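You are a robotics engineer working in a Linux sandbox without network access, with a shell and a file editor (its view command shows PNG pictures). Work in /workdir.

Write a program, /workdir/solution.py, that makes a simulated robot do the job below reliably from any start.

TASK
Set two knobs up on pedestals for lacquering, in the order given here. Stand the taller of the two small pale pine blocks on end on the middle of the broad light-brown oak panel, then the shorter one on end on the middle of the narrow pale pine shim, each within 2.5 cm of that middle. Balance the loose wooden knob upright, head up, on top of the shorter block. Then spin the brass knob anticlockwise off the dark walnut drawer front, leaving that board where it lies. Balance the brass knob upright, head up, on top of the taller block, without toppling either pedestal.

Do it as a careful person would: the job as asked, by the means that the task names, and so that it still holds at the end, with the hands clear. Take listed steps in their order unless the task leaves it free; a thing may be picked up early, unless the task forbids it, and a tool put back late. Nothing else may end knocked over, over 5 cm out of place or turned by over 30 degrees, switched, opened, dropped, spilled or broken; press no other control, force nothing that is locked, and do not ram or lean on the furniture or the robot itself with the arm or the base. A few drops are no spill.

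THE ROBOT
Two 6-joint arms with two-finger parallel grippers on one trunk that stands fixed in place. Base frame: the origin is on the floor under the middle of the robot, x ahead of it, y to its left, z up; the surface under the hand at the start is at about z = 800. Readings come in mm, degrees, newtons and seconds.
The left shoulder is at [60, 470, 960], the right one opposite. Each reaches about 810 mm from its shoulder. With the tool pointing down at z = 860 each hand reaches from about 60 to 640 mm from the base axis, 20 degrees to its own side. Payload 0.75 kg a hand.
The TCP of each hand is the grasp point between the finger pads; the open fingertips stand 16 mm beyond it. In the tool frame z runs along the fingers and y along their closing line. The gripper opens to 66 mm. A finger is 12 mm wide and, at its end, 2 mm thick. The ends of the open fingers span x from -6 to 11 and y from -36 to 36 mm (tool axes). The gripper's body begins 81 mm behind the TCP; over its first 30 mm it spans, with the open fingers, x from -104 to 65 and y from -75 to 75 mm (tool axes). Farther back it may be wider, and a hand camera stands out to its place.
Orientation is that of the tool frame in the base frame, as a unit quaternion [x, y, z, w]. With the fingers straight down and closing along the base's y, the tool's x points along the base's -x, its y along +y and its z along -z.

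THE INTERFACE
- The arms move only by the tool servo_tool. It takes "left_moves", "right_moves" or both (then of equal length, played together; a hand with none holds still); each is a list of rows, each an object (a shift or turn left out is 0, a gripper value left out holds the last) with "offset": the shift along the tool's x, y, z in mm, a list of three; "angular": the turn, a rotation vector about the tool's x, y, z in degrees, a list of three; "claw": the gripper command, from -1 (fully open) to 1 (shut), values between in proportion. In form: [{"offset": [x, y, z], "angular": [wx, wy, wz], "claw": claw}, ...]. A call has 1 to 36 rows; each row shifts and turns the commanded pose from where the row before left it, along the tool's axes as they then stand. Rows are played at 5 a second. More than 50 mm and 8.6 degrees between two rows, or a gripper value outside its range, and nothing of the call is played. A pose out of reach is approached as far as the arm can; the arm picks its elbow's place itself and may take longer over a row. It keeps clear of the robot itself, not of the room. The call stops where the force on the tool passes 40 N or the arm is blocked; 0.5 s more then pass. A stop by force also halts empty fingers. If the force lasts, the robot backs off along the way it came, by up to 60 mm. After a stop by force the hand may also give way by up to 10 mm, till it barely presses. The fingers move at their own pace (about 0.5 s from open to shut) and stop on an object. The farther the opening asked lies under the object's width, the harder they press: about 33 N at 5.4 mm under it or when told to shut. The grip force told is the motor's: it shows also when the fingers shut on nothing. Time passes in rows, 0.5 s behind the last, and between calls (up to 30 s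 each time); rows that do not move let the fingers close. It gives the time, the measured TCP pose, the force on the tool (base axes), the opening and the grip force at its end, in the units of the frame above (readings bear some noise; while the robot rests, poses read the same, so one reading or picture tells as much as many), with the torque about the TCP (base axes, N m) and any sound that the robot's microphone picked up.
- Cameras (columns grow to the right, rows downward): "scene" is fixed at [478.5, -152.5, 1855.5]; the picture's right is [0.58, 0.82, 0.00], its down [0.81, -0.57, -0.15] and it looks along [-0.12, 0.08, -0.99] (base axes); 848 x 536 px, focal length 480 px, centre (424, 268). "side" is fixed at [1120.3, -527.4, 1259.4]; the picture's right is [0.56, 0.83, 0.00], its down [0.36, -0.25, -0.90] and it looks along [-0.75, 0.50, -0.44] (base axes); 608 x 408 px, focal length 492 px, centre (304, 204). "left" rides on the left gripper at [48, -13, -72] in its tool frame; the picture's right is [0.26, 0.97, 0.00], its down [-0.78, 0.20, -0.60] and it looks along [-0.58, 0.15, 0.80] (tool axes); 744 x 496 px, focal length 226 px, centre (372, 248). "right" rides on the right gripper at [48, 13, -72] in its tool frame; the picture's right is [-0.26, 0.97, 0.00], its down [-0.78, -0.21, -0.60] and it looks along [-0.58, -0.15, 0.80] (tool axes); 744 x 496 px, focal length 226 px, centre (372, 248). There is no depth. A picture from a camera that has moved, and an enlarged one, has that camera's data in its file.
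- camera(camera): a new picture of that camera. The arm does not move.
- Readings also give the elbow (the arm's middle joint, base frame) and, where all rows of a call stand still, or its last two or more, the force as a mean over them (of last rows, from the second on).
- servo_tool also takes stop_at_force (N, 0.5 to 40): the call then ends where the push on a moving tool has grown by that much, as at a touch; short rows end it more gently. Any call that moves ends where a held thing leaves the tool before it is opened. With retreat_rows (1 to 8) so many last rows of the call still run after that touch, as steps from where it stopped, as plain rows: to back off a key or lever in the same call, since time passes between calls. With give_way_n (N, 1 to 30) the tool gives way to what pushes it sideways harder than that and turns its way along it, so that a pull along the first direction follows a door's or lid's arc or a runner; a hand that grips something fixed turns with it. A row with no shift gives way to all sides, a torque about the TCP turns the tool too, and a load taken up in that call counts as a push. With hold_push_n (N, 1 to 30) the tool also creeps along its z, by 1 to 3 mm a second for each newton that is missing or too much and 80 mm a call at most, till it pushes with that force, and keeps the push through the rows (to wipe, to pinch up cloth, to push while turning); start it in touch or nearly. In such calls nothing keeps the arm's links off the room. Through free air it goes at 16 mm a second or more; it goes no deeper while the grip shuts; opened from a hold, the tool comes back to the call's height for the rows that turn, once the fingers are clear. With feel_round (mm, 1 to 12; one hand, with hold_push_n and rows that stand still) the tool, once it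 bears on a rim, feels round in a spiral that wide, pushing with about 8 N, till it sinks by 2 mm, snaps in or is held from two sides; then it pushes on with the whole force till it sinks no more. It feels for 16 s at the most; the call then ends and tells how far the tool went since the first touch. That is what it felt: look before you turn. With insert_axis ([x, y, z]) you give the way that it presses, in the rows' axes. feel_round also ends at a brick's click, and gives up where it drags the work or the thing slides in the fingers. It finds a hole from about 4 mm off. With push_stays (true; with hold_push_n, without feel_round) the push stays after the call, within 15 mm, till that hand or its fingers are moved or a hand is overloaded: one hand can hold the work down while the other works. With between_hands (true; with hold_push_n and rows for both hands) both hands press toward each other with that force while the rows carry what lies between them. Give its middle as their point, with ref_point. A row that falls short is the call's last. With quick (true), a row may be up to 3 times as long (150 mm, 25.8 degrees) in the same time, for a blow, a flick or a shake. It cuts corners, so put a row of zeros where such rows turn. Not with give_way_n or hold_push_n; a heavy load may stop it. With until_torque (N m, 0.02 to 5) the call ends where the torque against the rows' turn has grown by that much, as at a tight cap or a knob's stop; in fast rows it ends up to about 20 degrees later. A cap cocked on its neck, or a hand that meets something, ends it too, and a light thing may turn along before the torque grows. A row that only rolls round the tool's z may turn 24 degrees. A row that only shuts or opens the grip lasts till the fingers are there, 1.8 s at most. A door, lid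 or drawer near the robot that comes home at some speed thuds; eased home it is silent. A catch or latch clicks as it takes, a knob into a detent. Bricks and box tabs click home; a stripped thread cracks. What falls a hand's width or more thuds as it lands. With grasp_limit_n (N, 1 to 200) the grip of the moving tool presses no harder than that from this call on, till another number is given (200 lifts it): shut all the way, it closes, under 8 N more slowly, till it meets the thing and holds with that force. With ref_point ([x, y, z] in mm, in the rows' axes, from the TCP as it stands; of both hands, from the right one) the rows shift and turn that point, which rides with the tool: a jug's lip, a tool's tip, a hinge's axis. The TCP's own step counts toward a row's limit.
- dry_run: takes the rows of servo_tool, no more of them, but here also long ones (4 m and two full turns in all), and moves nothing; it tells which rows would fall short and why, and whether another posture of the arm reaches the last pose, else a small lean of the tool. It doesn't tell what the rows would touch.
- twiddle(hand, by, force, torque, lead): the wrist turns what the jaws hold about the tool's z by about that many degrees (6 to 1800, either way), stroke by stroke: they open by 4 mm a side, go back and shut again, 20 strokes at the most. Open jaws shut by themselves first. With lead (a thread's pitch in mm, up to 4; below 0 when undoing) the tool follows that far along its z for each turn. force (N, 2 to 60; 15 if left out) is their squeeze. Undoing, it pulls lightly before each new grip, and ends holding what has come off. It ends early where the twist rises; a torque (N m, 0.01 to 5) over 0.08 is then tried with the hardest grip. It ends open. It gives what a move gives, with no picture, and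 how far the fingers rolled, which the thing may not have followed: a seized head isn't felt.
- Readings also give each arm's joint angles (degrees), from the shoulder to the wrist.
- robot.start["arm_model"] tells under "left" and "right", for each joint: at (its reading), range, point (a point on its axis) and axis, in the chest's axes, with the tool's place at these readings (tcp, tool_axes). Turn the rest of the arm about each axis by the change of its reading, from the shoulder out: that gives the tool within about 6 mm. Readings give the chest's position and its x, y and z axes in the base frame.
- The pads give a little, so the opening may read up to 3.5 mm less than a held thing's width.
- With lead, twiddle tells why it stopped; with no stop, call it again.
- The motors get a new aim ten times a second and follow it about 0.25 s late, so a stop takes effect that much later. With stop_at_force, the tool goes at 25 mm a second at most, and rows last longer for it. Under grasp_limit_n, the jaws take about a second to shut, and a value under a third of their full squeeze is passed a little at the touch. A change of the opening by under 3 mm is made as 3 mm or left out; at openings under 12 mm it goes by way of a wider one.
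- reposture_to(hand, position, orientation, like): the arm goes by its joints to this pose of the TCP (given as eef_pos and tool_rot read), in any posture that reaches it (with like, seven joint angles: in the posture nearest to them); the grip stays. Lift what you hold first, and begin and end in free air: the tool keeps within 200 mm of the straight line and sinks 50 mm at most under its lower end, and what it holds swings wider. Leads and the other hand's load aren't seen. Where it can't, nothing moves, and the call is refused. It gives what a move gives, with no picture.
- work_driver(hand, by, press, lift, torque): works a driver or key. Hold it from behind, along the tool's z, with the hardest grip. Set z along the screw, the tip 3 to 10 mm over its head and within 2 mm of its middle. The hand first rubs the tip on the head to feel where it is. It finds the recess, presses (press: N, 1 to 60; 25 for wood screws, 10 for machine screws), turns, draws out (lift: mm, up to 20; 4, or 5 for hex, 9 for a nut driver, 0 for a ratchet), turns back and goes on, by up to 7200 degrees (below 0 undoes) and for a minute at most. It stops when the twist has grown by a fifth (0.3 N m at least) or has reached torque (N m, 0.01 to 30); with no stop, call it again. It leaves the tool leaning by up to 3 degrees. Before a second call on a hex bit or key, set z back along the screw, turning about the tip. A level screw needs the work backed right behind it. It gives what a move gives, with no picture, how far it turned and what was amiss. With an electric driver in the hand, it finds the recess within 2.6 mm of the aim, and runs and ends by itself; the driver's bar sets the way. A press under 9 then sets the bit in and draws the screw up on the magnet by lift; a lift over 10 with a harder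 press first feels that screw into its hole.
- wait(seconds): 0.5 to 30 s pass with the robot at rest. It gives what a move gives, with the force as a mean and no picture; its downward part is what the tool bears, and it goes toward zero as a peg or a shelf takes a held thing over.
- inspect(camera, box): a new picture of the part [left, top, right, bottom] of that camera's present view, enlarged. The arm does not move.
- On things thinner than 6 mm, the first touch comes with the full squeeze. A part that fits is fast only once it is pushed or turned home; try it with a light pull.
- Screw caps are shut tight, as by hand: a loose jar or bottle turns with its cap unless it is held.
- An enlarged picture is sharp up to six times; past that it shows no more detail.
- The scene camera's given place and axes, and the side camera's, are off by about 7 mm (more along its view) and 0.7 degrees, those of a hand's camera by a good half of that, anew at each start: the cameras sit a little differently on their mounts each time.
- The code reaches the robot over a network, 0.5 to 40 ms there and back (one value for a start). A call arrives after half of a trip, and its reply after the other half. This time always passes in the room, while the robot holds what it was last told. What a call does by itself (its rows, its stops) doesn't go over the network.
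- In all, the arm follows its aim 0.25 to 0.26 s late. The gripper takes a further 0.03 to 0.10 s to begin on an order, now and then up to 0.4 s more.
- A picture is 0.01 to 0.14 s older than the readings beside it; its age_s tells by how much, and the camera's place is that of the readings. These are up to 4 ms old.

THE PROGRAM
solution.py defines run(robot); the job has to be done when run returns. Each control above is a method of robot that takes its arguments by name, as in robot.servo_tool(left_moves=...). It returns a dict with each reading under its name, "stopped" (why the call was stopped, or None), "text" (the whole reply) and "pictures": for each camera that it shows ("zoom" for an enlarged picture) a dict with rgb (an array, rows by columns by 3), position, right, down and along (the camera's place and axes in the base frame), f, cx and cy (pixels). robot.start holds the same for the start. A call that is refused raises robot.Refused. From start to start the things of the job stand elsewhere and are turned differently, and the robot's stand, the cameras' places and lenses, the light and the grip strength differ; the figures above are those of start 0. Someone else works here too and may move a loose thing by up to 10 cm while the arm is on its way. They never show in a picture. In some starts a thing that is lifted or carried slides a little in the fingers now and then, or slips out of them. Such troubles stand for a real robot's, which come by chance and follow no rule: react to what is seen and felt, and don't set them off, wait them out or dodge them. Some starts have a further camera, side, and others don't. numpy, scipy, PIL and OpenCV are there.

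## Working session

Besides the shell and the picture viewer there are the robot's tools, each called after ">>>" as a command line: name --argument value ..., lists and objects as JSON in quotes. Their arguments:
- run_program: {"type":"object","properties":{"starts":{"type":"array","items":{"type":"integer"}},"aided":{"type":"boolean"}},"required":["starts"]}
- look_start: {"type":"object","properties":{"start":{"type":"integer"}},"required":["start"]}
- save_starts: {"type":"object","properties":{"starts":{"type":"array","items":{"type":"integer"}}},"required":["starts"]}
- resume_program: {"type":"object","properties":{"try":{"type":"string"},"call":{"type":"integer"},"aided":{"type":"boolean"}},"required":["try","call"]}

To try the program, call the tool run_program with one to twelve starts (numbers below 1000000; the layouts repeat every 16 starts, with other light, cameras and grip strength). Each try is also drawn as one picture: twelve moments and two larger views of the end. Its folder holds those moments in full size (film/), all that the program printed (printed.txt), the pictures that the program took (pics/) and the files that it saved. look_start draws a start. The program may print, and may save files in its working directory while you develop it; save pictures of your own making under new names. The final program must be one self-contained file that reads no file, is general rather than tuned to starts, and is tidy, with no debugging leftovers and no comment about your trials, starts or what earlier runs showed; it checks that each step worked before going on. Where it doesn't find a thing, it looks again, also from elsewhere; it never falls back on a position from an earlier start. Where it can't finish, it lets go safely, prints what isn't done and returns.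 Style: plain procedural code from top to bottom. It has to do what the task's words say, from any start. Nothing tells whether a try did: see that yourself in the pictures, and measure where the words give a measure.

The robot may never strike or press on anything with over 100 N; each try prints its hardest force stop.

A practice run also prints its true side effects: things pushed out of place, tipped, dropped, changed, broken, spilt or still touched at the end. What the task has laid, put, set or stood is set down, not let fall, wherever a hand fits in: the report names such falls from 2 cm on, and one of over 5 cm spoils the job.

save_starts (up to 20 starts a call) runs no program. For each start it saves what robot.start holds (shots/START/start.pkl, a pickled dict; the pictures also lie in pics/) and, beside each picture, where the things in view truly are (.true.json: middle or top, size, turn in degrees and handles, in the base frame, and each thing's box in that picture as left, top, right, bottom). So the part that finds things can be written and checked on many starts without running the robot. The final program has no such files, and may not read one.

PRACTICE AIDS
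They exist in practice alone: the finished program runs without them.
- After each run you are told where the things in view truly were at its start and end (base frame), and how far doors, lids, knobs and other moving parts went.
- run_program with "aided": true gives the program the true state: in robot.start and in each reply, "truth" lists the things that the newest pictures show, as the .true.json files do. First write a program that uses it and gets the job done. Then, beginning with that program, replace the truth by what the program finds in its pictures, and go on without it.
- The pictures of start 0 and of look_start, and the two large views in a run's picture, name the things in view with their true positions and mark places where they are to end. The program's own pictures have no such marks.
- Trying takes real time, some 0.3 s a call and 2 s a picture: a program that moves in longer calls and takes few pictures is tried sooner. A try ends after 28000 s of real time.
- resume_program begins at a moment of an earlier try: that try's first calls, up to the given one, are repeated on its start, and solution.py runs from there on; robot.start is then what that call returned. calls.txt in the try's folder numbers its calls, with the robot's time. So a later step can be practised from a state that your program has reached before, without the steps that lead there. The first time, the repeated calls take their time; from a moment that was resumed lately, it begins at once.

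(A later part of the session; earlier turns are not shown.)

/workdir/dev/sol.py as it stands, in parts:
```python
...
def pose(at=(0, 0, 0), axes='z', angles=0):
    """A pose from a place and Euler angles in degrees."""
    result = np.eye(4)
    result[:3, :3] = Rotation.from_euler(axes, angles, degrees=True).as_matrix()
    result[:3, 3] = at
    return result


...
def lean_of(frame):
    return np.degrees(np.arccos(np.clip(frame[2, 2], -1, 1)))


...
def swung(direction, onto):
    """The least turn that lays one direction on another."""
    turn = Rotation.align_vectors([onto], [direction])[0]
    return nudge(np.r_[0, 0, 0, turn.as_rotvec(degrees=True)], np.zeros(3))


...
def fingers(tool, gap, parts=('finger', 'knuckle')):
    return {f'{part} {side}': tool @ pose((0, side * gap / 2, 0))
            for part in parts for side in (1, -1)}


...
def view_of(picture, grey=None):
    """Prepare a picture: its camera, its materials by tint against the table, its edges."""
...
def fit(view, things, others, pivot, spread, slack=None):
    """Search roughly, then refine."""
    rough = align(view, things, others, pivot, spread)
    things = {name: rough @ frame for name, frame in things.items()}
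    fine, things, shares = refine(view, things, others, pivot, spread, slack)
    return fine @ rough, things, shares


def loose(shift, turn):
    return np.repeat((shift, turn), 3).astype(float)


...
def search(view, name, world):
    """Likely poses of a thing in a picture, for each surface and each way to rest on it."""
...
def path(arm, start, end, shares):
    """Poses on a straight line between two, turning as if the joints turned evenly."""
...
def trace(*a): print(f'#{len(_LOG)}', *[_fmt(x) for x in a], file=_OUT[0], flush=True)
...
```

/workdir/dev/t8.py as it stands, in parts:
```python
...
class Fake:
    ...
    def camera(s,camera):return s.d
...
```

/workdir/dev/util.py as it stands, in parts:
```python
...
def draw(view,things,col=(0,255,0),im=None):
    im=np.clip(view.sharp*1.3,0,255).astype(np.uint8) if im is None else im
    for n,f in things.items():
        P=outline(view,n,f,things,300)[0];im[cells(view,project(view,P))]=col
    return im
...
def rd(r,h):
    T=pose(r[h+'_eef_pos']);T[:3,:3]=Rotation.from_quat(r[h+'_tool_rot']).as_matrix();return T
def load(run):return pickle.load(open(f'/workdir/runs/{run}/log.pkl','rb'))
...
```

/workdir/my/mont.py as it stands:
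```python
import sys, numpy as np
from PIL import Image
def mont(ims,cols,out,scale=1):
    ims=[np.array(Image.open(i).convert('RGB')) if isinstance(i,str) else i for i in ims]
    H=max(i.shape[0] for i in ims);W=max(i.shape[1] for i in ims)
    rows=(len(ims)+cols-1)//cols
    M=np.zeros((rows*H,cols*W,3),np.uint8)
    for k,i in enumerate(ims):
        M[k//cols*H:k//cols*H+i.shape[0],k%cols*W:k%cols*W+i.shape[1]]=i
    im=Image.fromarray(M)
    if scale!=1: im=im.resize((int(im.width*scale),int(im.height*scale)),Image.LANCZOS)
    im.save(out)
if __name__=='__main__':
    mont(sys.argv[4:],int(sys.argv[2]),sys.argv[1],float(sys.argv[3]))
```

```bash
cd /workdir; n=$(grep -n "did not get round" runs/011_start15/trace.txt | head -1 | cut -d: -f1); sed -n "$((n-30)),${n}p" runs/011_start15/trace.txt | cut -c1-210
```

```text
#170 pieces set() ((short 0.14 (638 -121 816) 0) (short 0.35 (635 115 814) 0) (tall  0.63 (641 -115 816) 0) (woode 0 (627 108 814) 0) (woode 0.65 (633 113 864) 0) (brass 0 (354 40 853) 177) (brass 0.65 (359 41 
#170 WORLD {drawe:[358.9 41.5 800.0 0.0] panel:[640.1 -113.8 800.0 0.0] shim:[634.3 115.7 800.0 0.0] tall :[640.7 -114.7 816.0 0.0] short:[634.6 114.6 814.0 0.0] woode:[632.9 113.0 864.0 0.0] brass:[359.4 41.1 
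#172 move l 39 [359.4 41.1 908.1] miss [6.7 7.6 -2.1] 0.54 F [-14.7 19.7 -2.9] g 65.9
#172 joints l [0.0 1.0 -1.0 -0.0 1.0 1.0] [-0.0 -2.1 0.6 0.7 0.3 0.2] [1.2 -3.3 1.4 0.5 0.2 0.7] [-53.2 48.6 50.8 -1.2 77.7 141.6]
#173 look brass knob [-6.6 16.0 -2.0] [4.4 -1.2 0.7] {drawe:1 brass:1}
#174 move l 5 [359.4 41.1 880.1] miss [7.4 4.1 -0.0] 0.56 F [1.7 -2.2 5.4] g 65.9
#174 joints l [0.0 1.0 1.0 -1.0 -1.0 1.0] [0.0 -2.4 1.8 0.5 -0.2 -0.1] [1.2 -3.3 1.1 0.5 0.2 0.3] [-53.2 51.5 52.0 -4.0 73.8 143.2]
#175 look brass knob [-7.0 16.4 -3.0] [4.4 -1.1 0.4] {drawe:1 brass:0.99}
#176 move l 3 [359.4 41.1 862.1] miss [8.4 5.3 1.2] 0.63 F [2.9 -3.4 5.5] g 65.9
#176 joints l [-0.0 1.0 1.0 0.0 -1.0 -1.0] [0.0 -2.3 1.9 0.8 -0.4 -0.7] [1.2 -3.4 1.3 0.7 0.1 -0.1] [-53.2 52.3 53.5 -3.6 71.3 142.7]
#177 look brass knob [-6.9 16.3 -2.9] [4.4 -1.1 0.3] {drawe:1 brass:1}
#177 AT grasp [7.3 -7.9 -15.4]
#178 move l 4 [359.4 41.1 848.1] miss [7.4 4.5 -0.5] 1.25 F [3.2 -3.3 5.1] g 65.9
#178 joints l [-0.0 1.0 1.0 -0.0 -1.0 -1.0] [0.0 -2.3 1.7 0.6 0.1 -0.4] [1.2 -3.4 1.5 0.7 -0.1 -0.3] [-53.2 53.2 55.0 -3.9 68.7 142.3]
#179 look brass knob [-7.3 16.4 -3.0] [4.3 -0.7 0.1] {drawe:0.96 brass:0.99}
#179 AT grasp [6.2 -6.8 0.9]
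#180 move l 2 [359.4 41.1 848.1] miss [7.4 7.9 -2.6] 1.38 F [-3.8 5.1 0.2] g 65.9
#180 joints l [-0.0 0.0 -0.0 1.0 1.0 -1.0] [0.1 -3.0 1.6 0.6 -0.2 -0.2] [1.2 -3.4 1.4 0.7 0.1 -0.2] [-53.3 53.4 54.9 -2.9 69.3 141.8]
#181 look brass knob [-7.1 16.1 -2.6] [4.3 -1.0 0.1] {drawe:1 brass:1}
#181 AT grasp [6.0 -10.4 2.1]
#182 move l 3 [359.4 41.1 848.1] miss [7.9 2.4 1.3] 1.02 F [-2.6 3.4 -0.5] g 65.9
#182 joints l [-0.0 0.0 -1.0 -1.0 -0.0 0.0] [0.1 -3.7 1.7 0.3 -0.4 0.1] [1.2 -3.4 1.4 0.4 -0.2 -0.1] [-53.3 53.4 54.3 -3.7 69.0 142.2]
#183 look brass knob [-7.2 16.2 -3.3] [4.3 -0.8 0.2] {drawe:0.96 brass:1}
#183 AT grasp [7.3 -5.2 -0.5]
#184 move l 2 [359.4 41.1 848.1] miss [6.0 7.0 -3.5] 1.31 F [15.9 -19.5 -3.2] g 65.9
#184 joints l [-0.0 0.0 1.0 0.0 0.0 -0.0] [0.1 -4.8 1.9 0.7 -0.3 -0.1] [1.2 -3.4 1.8 0.5 -0.2 -0.1] [-53.4 53.4 55.1 -3.2 69.2 141.9]
#185 look brass knob [-7.1 16.4 -3.3] [4.3 -0.8 0.1] {drawe:1 brass:1}
#185 AT grasp [4.5 -9.0 3.3]
#186 move l 2 [359.4 41.1 848.1] miss [6.4 4.6 -1.7] 1.03 F [3.2 -2.4 -5.0] g 65.9
#186 joints l [-0.0 0.0 -0.0 -0.0 -0.0 -0.0] [0.1 -4.7 1.5 0.4 -0.4 -0.2] [1.2 -3.4 1.7 0.5 -0.2 -0.1] [-53.4 53.4 54.8 -3.6 69.0 142.0]
#186 SETBACK the fingers did not get round the brass knob
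```

```bash
cd /workdir; for s in 15 19 17 16; do echo == $s; grep -E " (plan|place|DROP|RESYNC|SETBACK|TEXT|REFUSED|TRUTH|again) " runs/011_start$s/trace.txt | grep -v -E "TRUTH \(\)|dropped" | cut -c1-170 | uniq -f1 | head -24; done
```

```text
== 15
#11 plan tall block 0 3.61 right 45 66 -0 [74.2 15.3 131.4 -57.7 56.4 138.9]
#21 place 0 3.2 panel [638.3 -113.1 879.4] [31.7 57.2 53.3 -0.3 24.3 0.4]
#22 DROP tall block [357.1 -234.6 841.4] [284.9 -267.5 836.9]
#26 TRUTH ((pine  70 (267 -344 817) 90 141))
#30 plan tall block 0 5.09 right 40 66 -0 [41.2 39.3 98.1 -6.8 82.2 -7.2]
#40 place 0 1.71 panel [635.7 -119.3 882.3] [27.0 55.9 58.1 41.7 22.8 -52.1]
#55 TRUTH ((pine  70 (649 -129 851) 180 138))
#59 plan short block 0 2.92 left 45 66 0 [-6.3 52.1 70.9 -38.5 84.3 132.5]
#69 place 0 2.85 shim [633.0 115.8 857.0] [-35.6 59.2 54.0 30.9 26.6 -41.8]
#71 DROP short block [570.0 180.9 867.4] [520.2 241.5 854.3]
#76 TRUTH ((pine  70 (649 -129 851) 180 138) (pine  50 (626 283 817) 90 -148))
#80 plan short block 0 5.24 left 35 66 0 [-28.5 51.8 70.9 42.7 44.5 96.2]
#97 place 0 2.46 shim [630.3 116.0 860.8] [-31.9 55.6 66.3 3.4 2.7 -3.5]
#101 RESYNC [-0.2 0.3 -0.2 8.2 -0.3 -8.1]
#109 RESYNC [-0.1 -0.2 -0.1 -4.7 0.0 4.4]
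#112 TRUTH ((pine  70 (649 -129 851) 180 138) (pine  50 (646 101 839) 180 148))
#116 plan wooden knob 0 4.05 left 45 66 -0 [-46.7 32.3 112.5 58.5 55.9 -136.0]
#128 place 0 1.84 short block [632.8 114.4 895.9] [-27.9 56.2 52.0 -26.6 31.2 36.6]
#129 DROP wooden knob [533.1 199.3 886.5] [473.9 248.6 866.2]
#133 TRUTH ((pine  70 (649 -129 851) 180 138) (pine  50 (646 101 839) 180 148) (large 46 (459 243 818) 67 -77))
#141 plan wooden knob 0 8.74 left 25 66 -0 [-32.8 28.3 109.1 21.2 19.8 144.6]
#154 place 0 2.8 short block [630.6 117.1 899.0] [-31.8 55.6 50.5 0.1 33.2 -0.1]
#167 TRUTH ((pine  70 (649 -129 851) 180 138) (pine  50 (646 101 839) 180 148))
#186 SETBACK the fingers did not get round the brass knob
== 19
#11 plan tall block 0 0.97 right 25 66 -0 [21.6 21.0 111.1 30.5 55.5 -116.9]
#21 place 0 0.16 panel [588.1 -174.2 879.9] [29.2 50.4 58.1 -0.0 46.3 0.1]
#22 DROP tall block [446.8 -239.6 848.6] [373.2 -267.5 838.0]
#26 TRUTH ((pine  70 (311 -300 817) 90 -39))
#30 plan tall block 0 4.16 right 35 66 -0 [39.1 44.5 85.1 -7.1 84.8 -9.6]
#40 place 0 1.44 panel [588.7 -180.4 881.1] [13.5 60.1 52.7 60.1 65.8 -101.7]
#59 plan short block 0 5.67 left 50 66 -0 [-0.8 42.1 93.9 -60.6 61.5 127.8]
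#69 place 0 3.31 shim [666.6 124.4 857.1] [-25.6 63.5 48.3 -37.2 24.5 47.3]
#71 DROP short block [526.9 260.2 852.9] [470.0 314.6 846.8]
#78 plan short block 2 13.87 left 0 66 -1 [-22.0 31.5 99.2 -0.0 49.4 67.9]
#88 place 2 3.45 drawer front [337.1 130.7 846.0] [-51.0 37.0 85.0 0.6 58.0 89.2]
#107 plan short block 0 13.14 left 40 66 0.42 [-40.3 26.5 116.0 -82.6 21.8 -69.9]
#120 place 0 2.53 shim [660.0 124.6 846.4] [-25.8 62.9 52.1 -44.1 21.2 54.2]
#139 plan wooden knob 0 5.41 left 50 66 -0 [-6.4 41.3 98.6 -57.0 64.8 135.2]
#149 place 0 2.86 short block [665.7 125.3 896.8] [-33.8 59.9 47.2 32.2 28.5 -41.4]
#151 DROP wooden knob [517.1 220.2 879.9] [453.1 260.9 856.3]
#163 plan wooden knob 0 5.17 left 10 66 0 [-24.7 33.8 95.2 -7.0 42.3 -147.2]
#179 place 0 2.25 short block [664.0 128.8 897.4] [-24.9 57.8 54.5 -51.1 21.0 60.6]
#222 SETBACK the fingers did not get round the brass knob
#314 SETBACK SKIP brass knob
#314 SETBACK the fingers did not get round the brass knob
== 17
#11 plan tall block 0 1.17 right 35 66 -0 [1.2 37.7 88.0 40.8 61.4 -112.4]
#23 TEXT servo_tool 31.3 (stopped in row 6 (right hand): the held thing left the tool; the commanded pose is now the measured one) stopped in row 6 (right hand): the held
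#23 SETBACK the tall block slipped out of the fingers
#31 plan tall block 0 1.51 right 40 66 0 [0.8 38.7 88.7 47.1 61.2 -115.1]
#43 place 0 0.73 panel [690.2 -361.5 880.2] [9.8 50.7 62.9 -0.0 26.5 0.0]
#45 DROP tall block [500.4 -340.5 837.5] [487.5 -339.3 834.9]
#54 plan tall block 0 1.36 right 40 66 0 [2.0 28.7 106.3 62.7 34.7 -102.2]
#66 place 0 0.56 panel [689.9 -362.2 880.5] [6.0 51.6 61.5 24.2 30.5 -35.7]
#85 plan short block 0 1.27 right 40 66 0 [61.3 59.2 54.6 -28.9 32.1 43.6]
#95 place 0 0.46 shim [551.7 -89.9 858.4] [30.5 53.1 63.3 41.0 36.7 -64.8]
#97 DROP short block [448.4 23.7 854.1] [414.0 70.5 844.7]
#101 TRUTH ((pine  50 (466 98 817) 90 -89))
#104 plan short block 2 12.51 left 40 66 0 [-53.1 47.1 82.2 56.1 34.0 -89.6]
#121 place 2 8.76 drawer front [369.5 -68.2 846.0] [-53.0 54.1 63.9 -41.6 35.2 65.4]
#136 TRUTH ((pine  50 (387 -53 837) 90 156))
#140 plan short block 0 5.53 right 30 66 0 [42.7 38.4 89.0 37.4 37.4 105.2]
#152 place 0 2.31 shim [553.1 -94.2 860.3] [23.5 58.2 64.0 75.5 49.9 -108.3]
#174 plan wooden knob 0 17.38 left 60 66 0 [-24.2 57.5 72.6 -79.5 52.8 119.6]
#182 again {wooden knob:0.65} [-0.0 0.0 -0.0]
#184 place 0 12.15 short block [551.1 -87.0 895.7] [-48.7 67.1 39.2 1.1 13.7 -0.9]
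#186 DROP wooden knob [530.1 -35.0 900.4] [519.1 35.7 865.9]
#190 TRUTH ((large 46 (544 26 818) 67 -100))
#198 plan wooden knob 1 17.51 left 40 66 -0.39 [-49.3 57.9 60.4 35.2 29.4 -52.1]
#208 place 1 5.1 drawer front [376.0 -15.8 853.9] [-48.0 52.5 61.7 -34.4 52.7 -57.5]
== 16
#11 plan tall block 0 0.01 right 0 66 0 [32.3 6.1 126.1 0.0 47.8 -44.4]
#21 place 0 0.04 panel [541.2 -350.7 878.8] [13.9 44.3 65.3 0.1 70.6 44.7]
#22 DROP tall block [450.9 -344.3 855.5] [372.3 -339.8 844.3]
#26 TRUTH ((pine  70 (353 -269 817) 90 -153))
#30 plan tall block 0 4.71 right 35 66 -0 [55.6 36.9 99.8 -33.4 66.0 -41.2]
#32 again {tall block:0.03} [-35.6 -8.7 0.5]
#32 SETBACK the tall block is not where it was
#35 TRUTH ((pine  70 (291 -291 817) 90 -155))
#39 plan tall block 0 5.41 right 30 66 0 [59.6 28.2 112.7 -28.2 60.5 -36.6]
#53 place 0 2.73 panel [539.6 -355.6 881.6] [-6.9 43.8 88.0 71.8 64.3 -125.2]
#72 plan short block 0 5.05 left 50 66 0 [-65.9 33.2 111.3 76.5 48.3 -132.6]
#82 place 0 4.37 shim [671.3 129.3 857.6] [-33.3 63.7 47.6 36.9 24.9 -47.0]
#84 DROP short block [462.1 160.4 865.9] [383.6 171.1 868.3]
#88 TRUTH ((pine  50 (318 235 817) 90 31))
#92 plan short block 0 11.68 left 25 66 -0 [-38.8 15.6 130.6 -39.2 13.1 -123.4]
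#102 place 0 4.26 shim [666.8 128.7 857.8] [-39.0 66.9 50.3 83.7 35.7 -102.0]
#122 plan wooden knob 0 6.01 left 55 66 -0 [-15.5 54.9 74.3 -54.1 78.3 129.9]
#132 place 0 2.95 short block [671.9 128.0 896.1] [-24.7 59.5 50.9 -45.7 22.7 54.7]
#134 DROP wooden knob [505.5 187.3 857.1] [441.6 203.3 835.9]
#138 TRUTH ((large 46 (465 297 825) 126 -52))
#221 SETBACK not found: wooden knob
#222 TRUTH ((large 46 (465 297 825) 126 -52))
#305 SETBACK not found: wooden knob
#306 TRUTH ((large 46 (465 297 825) 126 -52))
```

```bash
cd /workdir; awk -F'[# ]' '$2>=80 && $2<=106' runs/011_start15/trace.txt | grep -E "look|AT|hold|closed" | cut -c1-150; grep -E "^#80 (pieces|WORLD)" runs/011_start15/trace.txt | cut -c1-420; echo; tail -32 runs/011_start16/trace.txt | grep -v joints | head -12 | cut -c1-170; grep -n "tall block is not" runs/011_start16/trace.txt
```

```text
#82 look short block [-14.5 15.7 -1.4] [-3.2 -9.6 4.3] {short:1}
#84 look short block [-11.4 14.1 -0.8] [-3.4 -9.5 4.3] {short:1}
#86 look short block [-8.7 12.3 -0.5] [-3.7 -9.5 4.1] {short:1}
#86 AT grasp [7.9 5.2 -7.7]
#88 look short block [-6.5 10.2 -0.7] [-3.5 -9.6 4.1] {short:1}
#88 AT grasp [-1.0 2.3 1.8]
#90 look short block [-6.1 9.6 -2.0] [-3.5 -10.0 4.3] {short:1}
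#90 AT grasp [-1.0 -1.5 3.3]
#92 look short block [-6.1 9.7 -2.6] [-3.2 -10.1 4.3] {short:1}
#92 AT grasp [-3.0 -1.6 2.5]
#94 look short block [-5.9 9.6 -3.0] [-3.2 -11.2 4.6] {short:0.98}
#94 AT grasp [-1.5 -1.7 1.7]
#96 closed 34.1
#100 hold {short block:0.98} [35.8 0.7 30.6] moved [-0.7 -1.0 1.0] [-0.6 0.7 1.1]
#100 look shim [-13.2 8.2 -8.5] [3.1 1.2 -0.9] {panel:0.9 shim:1 tall :1}
#102 hold {short block:0.99} [35.6 0.7 30.5] moved [-0.1 -0.0 -0.0] [0.1 -0.4 -0.0]
#102 look shim [-14.7 3.3 -9.2] [2.6 1.3 -1.7] {panel:0.72 shim:0.99 tall :0.97}
#102 AT foot 24 [-2.4 -4.7] 24.81 1.11
#104 hold {short block:0.98} [35.4 1.1 30.8] moved [-0.2 0.4 0.3] [-1.2 -0.2 -0.9]
#104 look shim [-13.5 4.5 -8.9] [2.6 1.3 -1.5] {panel:0.67 shim:1 tall :1}
#104 AT foot 10 [1.9 1.9] 8.92 0.42
#106 hold {short block:1} [35.2 0.9 30.8] moved [-0.2 -0.2 -0.0] [0.7 -0.5 0.6]
#106 look shim [-13.2 4.5 -8.5] [2.7 1.4 -1.4] {panel:0.76 shim:1 tall :1}
#106 AT foot -1 [0.8 -0.5] 0.9 0.9
#80 pieces set() ((short 0.1 (638 -121 816) 0) (short 0.32 (590 285 818) 90) (tall  0.63 (641 -115 816) 0) (woode 0.01 (387 328 841) 177) (woode 0.65 (390 328 800) 0) (brass 0.04 (354 40 853) 177) (brass 0.65 (359 41 820) 0))
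#80 WORLD {drawe:[358.9 41.5 800.0 0.0] panel:[640.1 -113.8 800.0 0.0] shim:[634.3 115.6 800.0 0.0] tall :[640.7 -114.7 816.0 0.0] short:[634.8 308.5 818.0 90.2] woode:[390.0 327.7 800.0 0.0] brass:[359.4 41.1 820.0 0.0]}

#700 move r 21 [532.4 -317.0 961.7] miss [-0.6 1.7 -1.7] 0.97 F [-18.0 -14.4 -1.0] g 32.3
#701 hold {brass knob:0.97} [-16.9 -0.2 22.0] moved [-1.2 0.3 -1.5] [0.2 -0.6 0.1]
#701 look tall block [-12.3 -18.9 -12.2] [4.3 0.9 -5.1] {panel:0.96 tall :0.35}
#701 again {tall block:0.5} [-4.9 1.3 0.4]
#701 SETBACK the tall block is not where it was
#701 place 0 1.25 drawer front [367.9 -102.8 846.9] [31.9 55.9 66.8 48.8 83.1 53.0]
#702 move r 31 [386.1 -117.8 895.3] miss [0.2 0.4 -2.6] 1.07 F [21.9 14.3 -4.4] g 32.3
#703 hold {brass knob:0.96} [-16.6 0.3 22.1] moved [0.3 0.4 0.1] [2.5 0.6 -3.6]
#703 look drawer front [1.5 -10.3 16.3] [2.7 4.7 -4.9] {drawe:0.98}
#704 move r 8 [368.0 -102.7 870.8] miss [-1.4 0.5 0.5] 0.38 F [5.4 3.3 4.9] g 32.3
#705 hold {brass knob:0.94} [-16.7 0.4 21.9] moved [-0.1 0.2 -0.2] [0.7 -0.5 -1.0]
#705 look drawer front [1.4 -9.3 14.9] [2.3 4.8 -5.5] {drawe:0.98}
53:#32 SETBACK the tall block is not where it was
663:#701 SETBACK the tall block is not where it was
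```

```bash
cd /workdir; n=$(grep -n "could not be brought" runs/011_start11/trace.txt | head -1 | cut -d: -f1); sed -n "$((n-64)),${n}p" runs/011_start11/trace.txt | grep -E "place|AT|joints" | cut -c1-190 | head -16; grep -E "^#(69[0-9]|700) (plan|place|look)" runs/011_start16/trace.txt | cut -c1-170; cd dev;  python -c "
from util import *
st,log=load('011_start16')
a=log[700][2]['pictures']['right']['rgb']
z=[l[2]['pictures']['zoom']['rgb'] for l in log[138:160] if l[0]=='inspect' and l[1]['camera']=='left'][0]
cv2.imwrite('/workdir/my/dbg.png',np.hstack([a,cv2.resize(z,(744,496))])[...,::-1])
"
```

```text
#171 joints l [-0.0 1.0 -1.0 1.0 -1.0 -1.0] [-0.6 -0.8 2.8 2.5 -2.0 -1.6] [-0.7 -1.7 1.9 2.0 0.4 -1.2] [-19.2 55.6 54.5 -42.1 25.1 54.6]
#172 AT foot 10 [-3.4 -8.3] 10.36 3.24
#173 joints l [1.0 -1.0 1.0 -1.0 -1.0 1.0] [-0.4 -3.3 3.6 1.2 -2.0 -0.4] [-0.7 -1.8 2.5 2.1 -0.2 -1.3] [-18.6 54.7 58.3 -52.6 21.8 65.1]
#174 AT foot 10.36 [-2.7 -2.5] 6.06 5.58
#175 joints l [0.0 -1.0 1.0 -1.0 -1.0 1.0] [-0.4 -3.2 3.6 -2.2 -2.2 3.0] [-0.6 -2.1 3.0 1.8 -0.8 -0.9] [-18.3 53.7 63.9 -76.8 18.7 89.8]
#176 AT foot 6.06 [-3.0 -1.2] 3.4 4.15
#177 joints l [-1.0 1.0 -1.0 1.0 1.0 -1.0] [-0.6 -0.9 2.9 1.5 -1.8 -0.8] [-0.6 -2.1 3.1 1.2 -1.4 -0.3] [-18.8 54.8 59.8 -56.6 20.7 69.2]
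#178 AT foot -1 [-6.1 -3.1] -2.82 9.84
#179 joints l [0.0 -1.0 1.0 -1.0 -1.0 1.0] [-0.6 -3.1 3.3 -2.8 -1.4 3.8] [-0.5 -2.0 3.2 1.2 -1.8 -0.5] [-18.1 52.9 67.6 -98.4 18.0 111.6]
#180 AT foot 12 [-1.7 3.3] 3.91 4.37
#181 joints l [0.0 1.0 1.0 -1.0 1.0 1.0] [-0.1 -0.4 3.3 -3.2 -0.8 4.1] [-0.5 -2.0 3.1 0.6 -1.5 0.1] [-17.6 53.8 69.6 -111.7 21.9 124.2]
#182 AT foot -1 [-10.5 2.4] -0.72 14.86
#183 joints l [-1.0 1.0 -1.0 1.0 0.0 -1.0] [-0.5 -0.9 2.7 3.0 -1.7 -2.2] [-0.5 -1.7 3.0 0.0 -1.2 0.7] [-19.2 56.8 52.4 -40.0 26.2 52.2]
#184 AT foot 12 [-3.8 -8.6] 10.68 0.9
#185 joints l [0.0 0.0 -0.0 1.0 -1.0 -1.0] [-0.4 -2.1 3.6 2.6 -1.8 -1.8] [-0.4 -1.9 3.0 0.6 -1.2 0.1] [-18.8 56.7 52.6 -38.0 25.6 50.4]
#186 AT foot 10.68 [1.3 -1.3] 7.05 2.33
#690 look brass knob [-8.5 -18.9 -1.6] [2.8 4.9 -6.7] {drawe:1 panel:1 shim:0.93 tall :1 short:0.97 brass:0.98}
#692 look brass knob [-6.8 -19.9 -0.9] [2.9 4.8 -6.9] {drawe:0.8 panel:1 shim:0.98 short:1 brass:0.96}
#694 look brass knob [-5.9 -20.5 -1.2] [2.7 4.7 -7.2] {drawe:1 panel:1 shim:0.93 short:1 brass:1}
#696 look brass knob [-5.4 -19.9 -0.5] [2.6 4.7 -7.4] {drawe:1 panel:0.98 shim:0.95 short:0.97 brass:0.99}
#698 place 0 0.83 tall block [538.1 -339.8 913.0] [32.6 52.5 58.7 -47.8 90.3 -62.3]
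```

View /workdir/my/dbg.png

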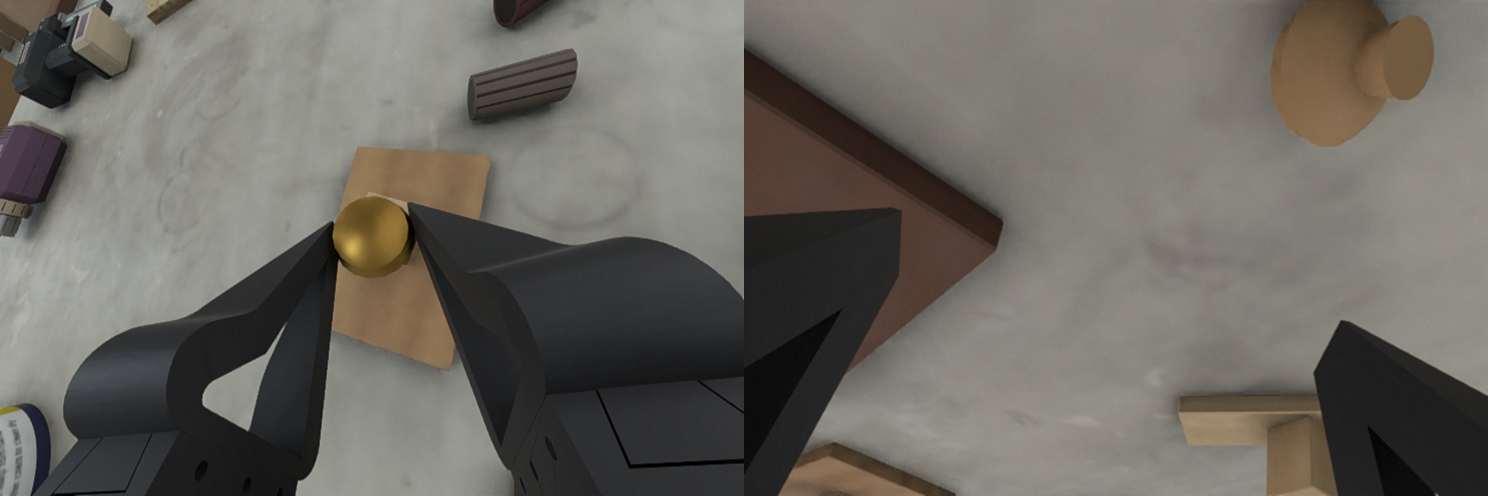

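```bash
cd /workdir; python - <<'E'
import glob,re,sys
sys.path.insert(0,'dev')
import numpy as np
from sol import pose,lean_of
for f in sorted(glob.glob('runs/0[01][019]_*/trace.txt')+glob.glob('runs/007_*/trace.txt')):
    cur=None
    for l in open(f):
        m=re.match(r'#\d+ place 0 \S+ (\w+ block) \[.*?\] \[(.*?)\]',l)
        if m:
            q=np.array(m[2].split(),float);t=180-lean_of(pose(axes='ZY',angles=(q[0],q[1]+q[2]))@pose(axes='ZYZ',angles=q[3:]))
            cur=m[1];o=[f[5:-10],cur[:5],round(t)]
        elif cur and ' look '+cur in l:
            m=re.search(cur[:5]+r':([\d.]+)',l);o.append(m[1] if m else 0)
        elif cur and ('board' in l):
            if 18<o[2]<50: print(*o)
            cur=None
E
```

```text
007_start1 short 45
007_start1 short 45 0.99 0.97 0.99 1
007_start1 tall  45 0.99 0.99 0.9 0.89 0.89
007_start3 short 45 0.99 0.99 0.98 1 0.98
007_start3 tall  30 0.98 0.96 0.93 1
007_start4 tall  40 1 0.97 1 1
009_start10 short 45 0.99 0.95 0.99 0.97 0.97
009_start11 tall  20 1 0.97 0.97 0.93
009_start12 short 40 0.99 1 1 0.99
009_start12 tall  45 0.99 0.99 0.99 0.94
009_start6 short 45 0.97 1 0.97 1
009_start6 tall  30 0.97 0.97 0.94 0.95
009_start7 short 40 0.97 0.98 0.98 0.97
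009_start7 tall  35 1 0.93 1 0.98
009_start8 short 25 0.97 1 0.92 0.97
009_start9 short 30 0.99 0.95 0.91 0.93
009_start9 tall  45 0.99
009_start9 tall  34 0.9 0.93 1 1
010_start10 short 40
010_start10 tall  45
010_start11 tall  20
010_start13 short 25
011_start11 tall  20
011_start11 tall  25 0.99 0.99 0.97 0.98
011_start13 short 25
011_start13 short 31 1 1 0.97 0.98
011_start13 tall  30 0.97 0.96 0.96 0.91
011_start15 short 45
011_start15 short 41 0.99 1 1 1
011_start17 short 40 1 0.98 0.98 0.98 1
011_start17 tall  40
011_start17 tall  49 0.99 0.95 0.9 0.86 0.92 0.92 0.9
```

```bash
cd /workdir; awk -F'[# ]' '$2>=150 && $2<=184' runs/011_start11/trace.txt | grep -E "plan|place|hold|look short|move" | tail -34 | cut -c1-150; cd dev;  python -c "
from util import *
st,log=load('011_start11')
for i in range(163,186):
    n,k,r=log[i]
    if n=='camera':print(i+1,[(t['centre'],t['tilt']) for t in r['truth'] if t['name']=='large oak knob' or max(t['size'])==50])
"
```

```text
#168 hold {wooden knob:0.51} [25.0 -0.4 29.8] moved [1.3 0.5 3.1] [-1.0 7.9 -3.3]
#168 hold {wooden knob:0.58} [24.8 0.8 28.5] moved [1.1 1.8 1.9] [-4.6 5.1 -1.8]
#168 look short block [2.8 7.5 3.2] [-2.4 0.3 2.0] {panel:1 shim:1 short:0.97}
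#169 move l 5 [691.3 210.5 924.4] miss [-6.3 -12.5 -2.2] 3.1 F [1.9 -0.1 5.5] g 43.9
#170 hold {wooden knob:0.62} [25.3 1.3 30.3] moved [0.5 0.5 1.8] [0.0 5.3 -1.4]
#170 hold {wooden knob:0.63} [24.6 0.4 27.6] moved [-0.8 -0.9 -2.8] [0.4 -7.9 -0.0]
#170 look short block [3.6 8.8 3.9] [-2.2 0.4 2.2] {panel:1 shim:1 short:1}
#171 move l 3 [692.8 208.8 910.1] miss [-3.2 -7.8 2.6] 1.91 F [-19.3 7.6 1.8] g 43.9
#172 hold {wooden knob:0.63} [24.7 0.6 28.5] moved [0.1 0.2 0.9] [-1.9 2.0 0.0]
#172 hold {wooden knob:0.63} [24.7 0.9 29.6] moved [-0.0 0.3 1.1] [1.8 0.8 0.0]
#172 look short block [3.1 8.6 4.1] [-2.3 0.3 2.2] {panel:1 shim:1 short:1}
#173 move l 2 [689.9 210.5 911.2] miss [-2.2 -4.2 -1.6] 1.45 F [21.9 -6.3 -5.9] g 43.9
#174 hold {wooden knob:0.6} [25.4 1.2 30.2] moved [0.7 0.3 0.6] [-1.3 4.8 -1.4]
#174 hold {wooden knob:0.5} [27.3 -1.1 29.2] moved [1.9 -2.3 -1.0] [1.2 11.0 -3.2]
#174 look short block [3.8 9.3 3.6] [-2.2 0.4 2.3] {panel:1 shim:1 short:1}
#175 move l 1 [686.9 211.9 906.7] miss [-3.1 -2.7 -1.3] 1.45 F [19.4 -5.6 -8.8] g 43.9
#176 hold {wooden knob:0.6} [24.2 1.5 31.4] moved [-1.2 0.3 1.2] [0.9 -5.2 1.7]
#176 hold {wooden knob:0.55} [24.8 -0.4 29.1] moved [0.5 -1.9 -2.3] [0.3 1.0 -3.1]
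#176 look short block [4.4 10.5 2.9] [-2.0 0.4 2.5] {panel:1 shim:1 short:1}
#177 move l 1 [688.5 211.1 900.5] miss [-2.6 -4.0 0.4] 0.85 F [-18.5 5.0 2.8] g 43.9
#178 hold {wooden knob:0.6} [26.2 1.2 29.8] moved [2.0 -0.3 -1.6] [0.3 9.6 -1.8]
#178 hold {wooden knob:0.59} [24.9 -0.6 29.6] moved [-1.4 -1.7 -0.2] [2.6 -7.6 -0.9]
#178 look short block [3.9 9.3 3.6] [-2.1 0.4 2.4] {panel:1 shim:1 short:1}
#179 move l 2 [685.0 212.8 912.0] miss [-2.4 0.3 -4.6] 1.44 F [18.1 -5.7 -7.6] g 43.9
#180 hold {wooden knob:0.6} [26.0 2.0 32.1] moved [-0.2 0.8 2.3] [0.6 2.4 1.9]
#180 hold {wooden knob:0.59} [25.2 -0.6 30.7] moved [-0.7 -2.6 -1.4] [3.4 -6.2 -1.9]
#180 look short block [4.4 11.5 2.7] [-1.8 0.5 2.7] {panel:0.94 shim:1 short:1}
#181 move l 2 [682.1 215.2 899.0] miss [-2.6 -1.2 0.3] 1.13 F [2.1 -1.6 5.3] g 43.9
#182 hold {wooden knob:0.49} [25.5 1.9 32.4] moved [-0.5 -0.1 0.3] [0.1 -2.1 0.2]
#182 hold {wooden knob:0.68} [25.0 -0.2 24.8] moved [-1.0 -2.2 -7.3] [6.5 -16.1 3.4]
#182 look short block [4.3 11.7 2.6] [-1.7 0.5 2.8] {panel:1 shim:1 short:0.98}
#183 move l 4 [696.1 207.3 910.9] miss [-2.4 -5.2 -1.9] 1.33 F [-19.8 7.5 2.1] g 43.9
#184 hold {wooden knob:0.76} [24.8 -0.1 25.4] moved [-0.2 0.1 0.6] [-2.9 0.2 -2.2]
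#184 look short block [3.4 8.4 3.7] [-2.3 0.3 2.2] {panel:1 shim:1 short:1}
164 [([700.0, 203.0, 839.0], 0), ([463.0, 306.0, 818.0], 67)]
168 [([700.0, 203.0, 839.0], 0), ([681.0, 217.0, 930.0], 2)]
170 [([700.0, 203.0, 839.0], 0), ([689.0, 195.0, 908.0], 4)]
172 [([700.0, 203.0, 839.0], 0), ([693.0, 197.0, 898.0], 1)]
174 [([700.0, 203.0, 839.0], 0), ([692.0, 203.0, 895.0], 4)]
176 [([700.0, 203.0, 839.0], 0), ([689.0, 206.0, 891.0], 8)]
178 [([700.0, 203.0, 839.0], 0), ([689.0, 202.0, 887.0], 4)]
180 [([700.0, 203.0, 839.0], 0), ([689.0, 210.0, 893.0], 12)]
182 [([700.0, 203.0, 839.0], 0), ([686.0, 209.0, 886.0], 15)]
184 [([700.0, 203.0, 839.0], 0), ([696.0, 195.0, 895.0], 1)]
186 [([700.0, 203.0, 839.0], 0), ([699.0, 203.0, 893.0], 0)]
```

```bash
cd /workdir/dev;  python -c "
from util import *
st,log=load('011_start11')
a=log[171][2]['pictures']['left'];v=view_of(a);e=a['rgb'].copy();e[v.edges[:,1],v.edges[:,0]]=(0,255,0);m=a['rgb'].copy();m[v.stuff['oak']]=(255,0,0)
cv2.imwrite('/workdir/my/dbg.png',cv2.resize(np.hstack([x[110:330,250:500] for x in (a['rgb'],e,m)]),None,fx=2,fy=2)[...,::-1])
"; cd ..; cat runs/0{07,09,10,11}_*/trace.txt | grep " hold " | sed -E 's/.*\{(.*):(.*)\}.*/\1 \2/' | awk '{k=$1; b=int($3*10); c[k" "b]++} END{for(x in c)print x,c[x]}' | sort -k1,1 -k2,2n | tr '\n' ';'
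```

```text
brass 4 1;brass 5 7;brass 6 9;brass 7 24;brass 8 38;brass 9 148;brass 10 4;short 7 13;short 8 36;short 9 66;short 10 7;tall 7 4;tall 8 24;tall 9 80;tall 10 6;wooden 2 1;wooden 3 1;wooden 4 12;wooden 5 48;wooden 6 44;wooden 7 55;wooden 8 13;wooden 9 1;wooden 10 3;
```

View /workdir/my/dbg.png

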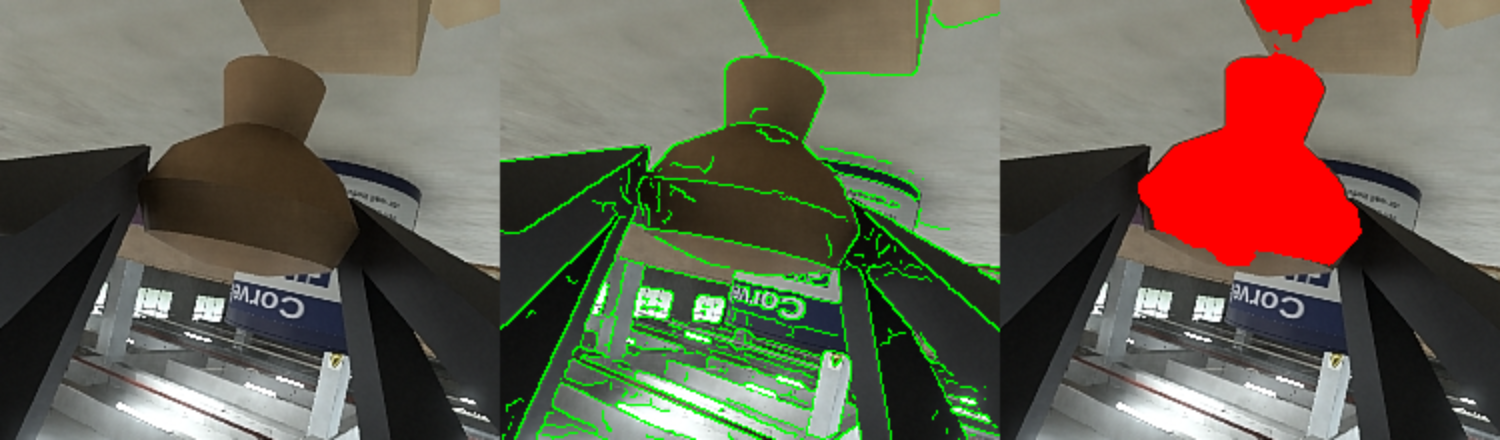

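```bash
cd /workdir/dev; cat > t22.py <<'E'
from util import *
import re
from types import SimpleNamespace as NS
sol.trace=lambda *a:None
out=[]
for run in sorted(glob.glob('/workdir/runs/009_*')+glob.glob('/workdir/runs/011_*')):
    run=run.split('/')[-1];st,log=load(run);L=open(f'/workdir/runs/{run}/trace.txt').read().split('\n')
    M={}
    for l in L:
        m=re.match(r'#(\d+) mount (\w+)',l)
        if m:
            h=m[2];r=log[int(m[1])-1][2];v=view_of(r['pictures'][h]);p=log[int(m[1])-2][2]
            v.camera=inv(rd(p,h))@v.camera;g=p[h+'_finger_gap']
            mo,_,sh=fit(v,fingers(np.eye(4),g,['finger']),fingers(pose((0,0,2)),g,['knuckle']),v.camera[:3,3],loose(4,.3));M[h]=(inv(mo)@v.camera,v.grey)
    seen=set()
    for l in L:
        m=re.match(r'#(\d+) hold \{(\w+ knob):([\d.]+)\} \[(.*?)\]',l)
        if m and not any(abs(int(m[1])-k)<5 for k in seen):
            i=int(m[1]);seen.add(i);h=log[i-1][1]['camera'];o=np.array(m[4].split(),float);name=m[2]
            ax=np.array((2,0,5.))-o;ax[1]=0;H=swung((0,0,1),ax/norm(ax));H[:3,3]=o
            out.append((run,i,name,log[i-1][2]['pictures'][h],*M[h],log[i-2][2][h+'_finger_gap'],H,float(m[3])))
pickle.dump(out,open('holds.pkl','wb'));print(len(out))
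E
python t22.py; cat > t23.py <<'E'
from util import *
D=[d for d in pickle.load(open('holds.pkl','rb')) if d[2]==sys.argv[1]];ims=[];o=[]
for run,i,name,pic,mount,grey,gap,H,sh in D:
    v=view_of(pic,grey);v.camera=mount;F=fingers(np.eye(4),gap)
    if len(sys.argv)>2:v.stuff['oak']=v.warm>0.1
    _,f,s=fit(v,{name:H},F,np.zeros(3),np.array((3,1,3,3,7,3.)));o.append(s[name])
    ims.append(cv2.resize(draw(v,{**F,**f})[130:330,270:480],None,fx=1.5,fy=1.5))
print(np.round(o,2),np.mean(o));ims=ims[::max(1,len(ims)//15)][:15]
cv2.imwrite('/workdir/my/dbg.png',np.vstack([np.hstack(ims[k:k+5]) for k in (0,5,10)])[...,::-1])
E
python t23.py 'wooden knob'; python t23.py 'wooden knob' 1
```

```text
102
[0.71 0.69 0.59 0.55 0.74 0.75 0.73 0.58 0.73 0.75 0.71 0.73 0.72 0.62
 0.74 0.72 0.56 0.31 0.78 0.78 0.72 0.73 0.61 0.6  0.62 0.68 0.57 0.66
 0.79 0.71 0.63 0.73 0.69 0.72 0.57 0.72 0.6  0.72 0.64 0.67] 0.671158987651242
[0.95 0.99 0.85 0.9  0.86 0.84 0.85 0.7  0.86 0.71 0.92 0.87 0.96 0.91
 0.94 0.9  0.93 0.89 1.   0.99 0.95 0.95 0.97 0.98 0.91 0.98 0.92 0.87
 0.99 0.98 1.   0.97 0.97 0.61 0.76 0.95 0.97 0.98 0.93 0.93] 0.909500692143617
```

View /workdir/my/dbg.png

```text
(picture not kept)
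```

```bash
cd /workdir/dev; sed -i "s/v.stuff\['oak'\]=v.warm>0.1/v.stuff['oak']=v.stuff['brass']=v.warm>float(sys.argv[2])/" t23.py; python t23.py 'wooden knob' 0.06 | tail -1; python t23.py 'brass knob'; python t23.py 'brass knob' 0.08
```

```text
 1.   0.98 0.99 1.   1.   0.61 0.52 1.   1.   0.97 0.96 0.97] 0.9455556799682368
[0.93 0.95 0.87 0.86 0.94 0.83 0.95 0.88 0.89 0.88 0.66 0.69 0.99 0.94
 0.94 0.88 0.94 1.   0.86 0.99 0.9  0.89 0.94 0.96 0.94 0.95 0.77 0.73
 0.93 0.95 1.   0.95 0.96 0.91 0.94 0.94 0.59 0.85 0.89 0.99 0.9  1.
 0.97 0.9  0.94 0.94 0.98 0.91 0.96 0.8  0.54 0.96 0.99 0.96 0.97 0.92
 0.88 0.97 0.99 0.38 0.34 0.35] 0.8768402712976394
[0.92 0.95 0.93 0.95 0.96 0.88 0.95 0.92 0.91 0.95 0.95 0.94 0.99 0.92
 0.92 0.93 0.94 1.   0.9  0.97 0.98 0.95 0.95 0.99 0.96 0.98 0.93 0.94
 0.96 0.95 1.   0.96 0.99 0.85 0.96 0.94 0.99 1.   1.   0.99 0.97 0.98
 0.97 0.95 0.96 0.97 0.95 0.91 0.94 0.82 0.68 0.99 0.99 0.96 0.97 0.93
 0.95 0.97 0.99 0.49 0.47 0.55] 0.9260758020522685
```

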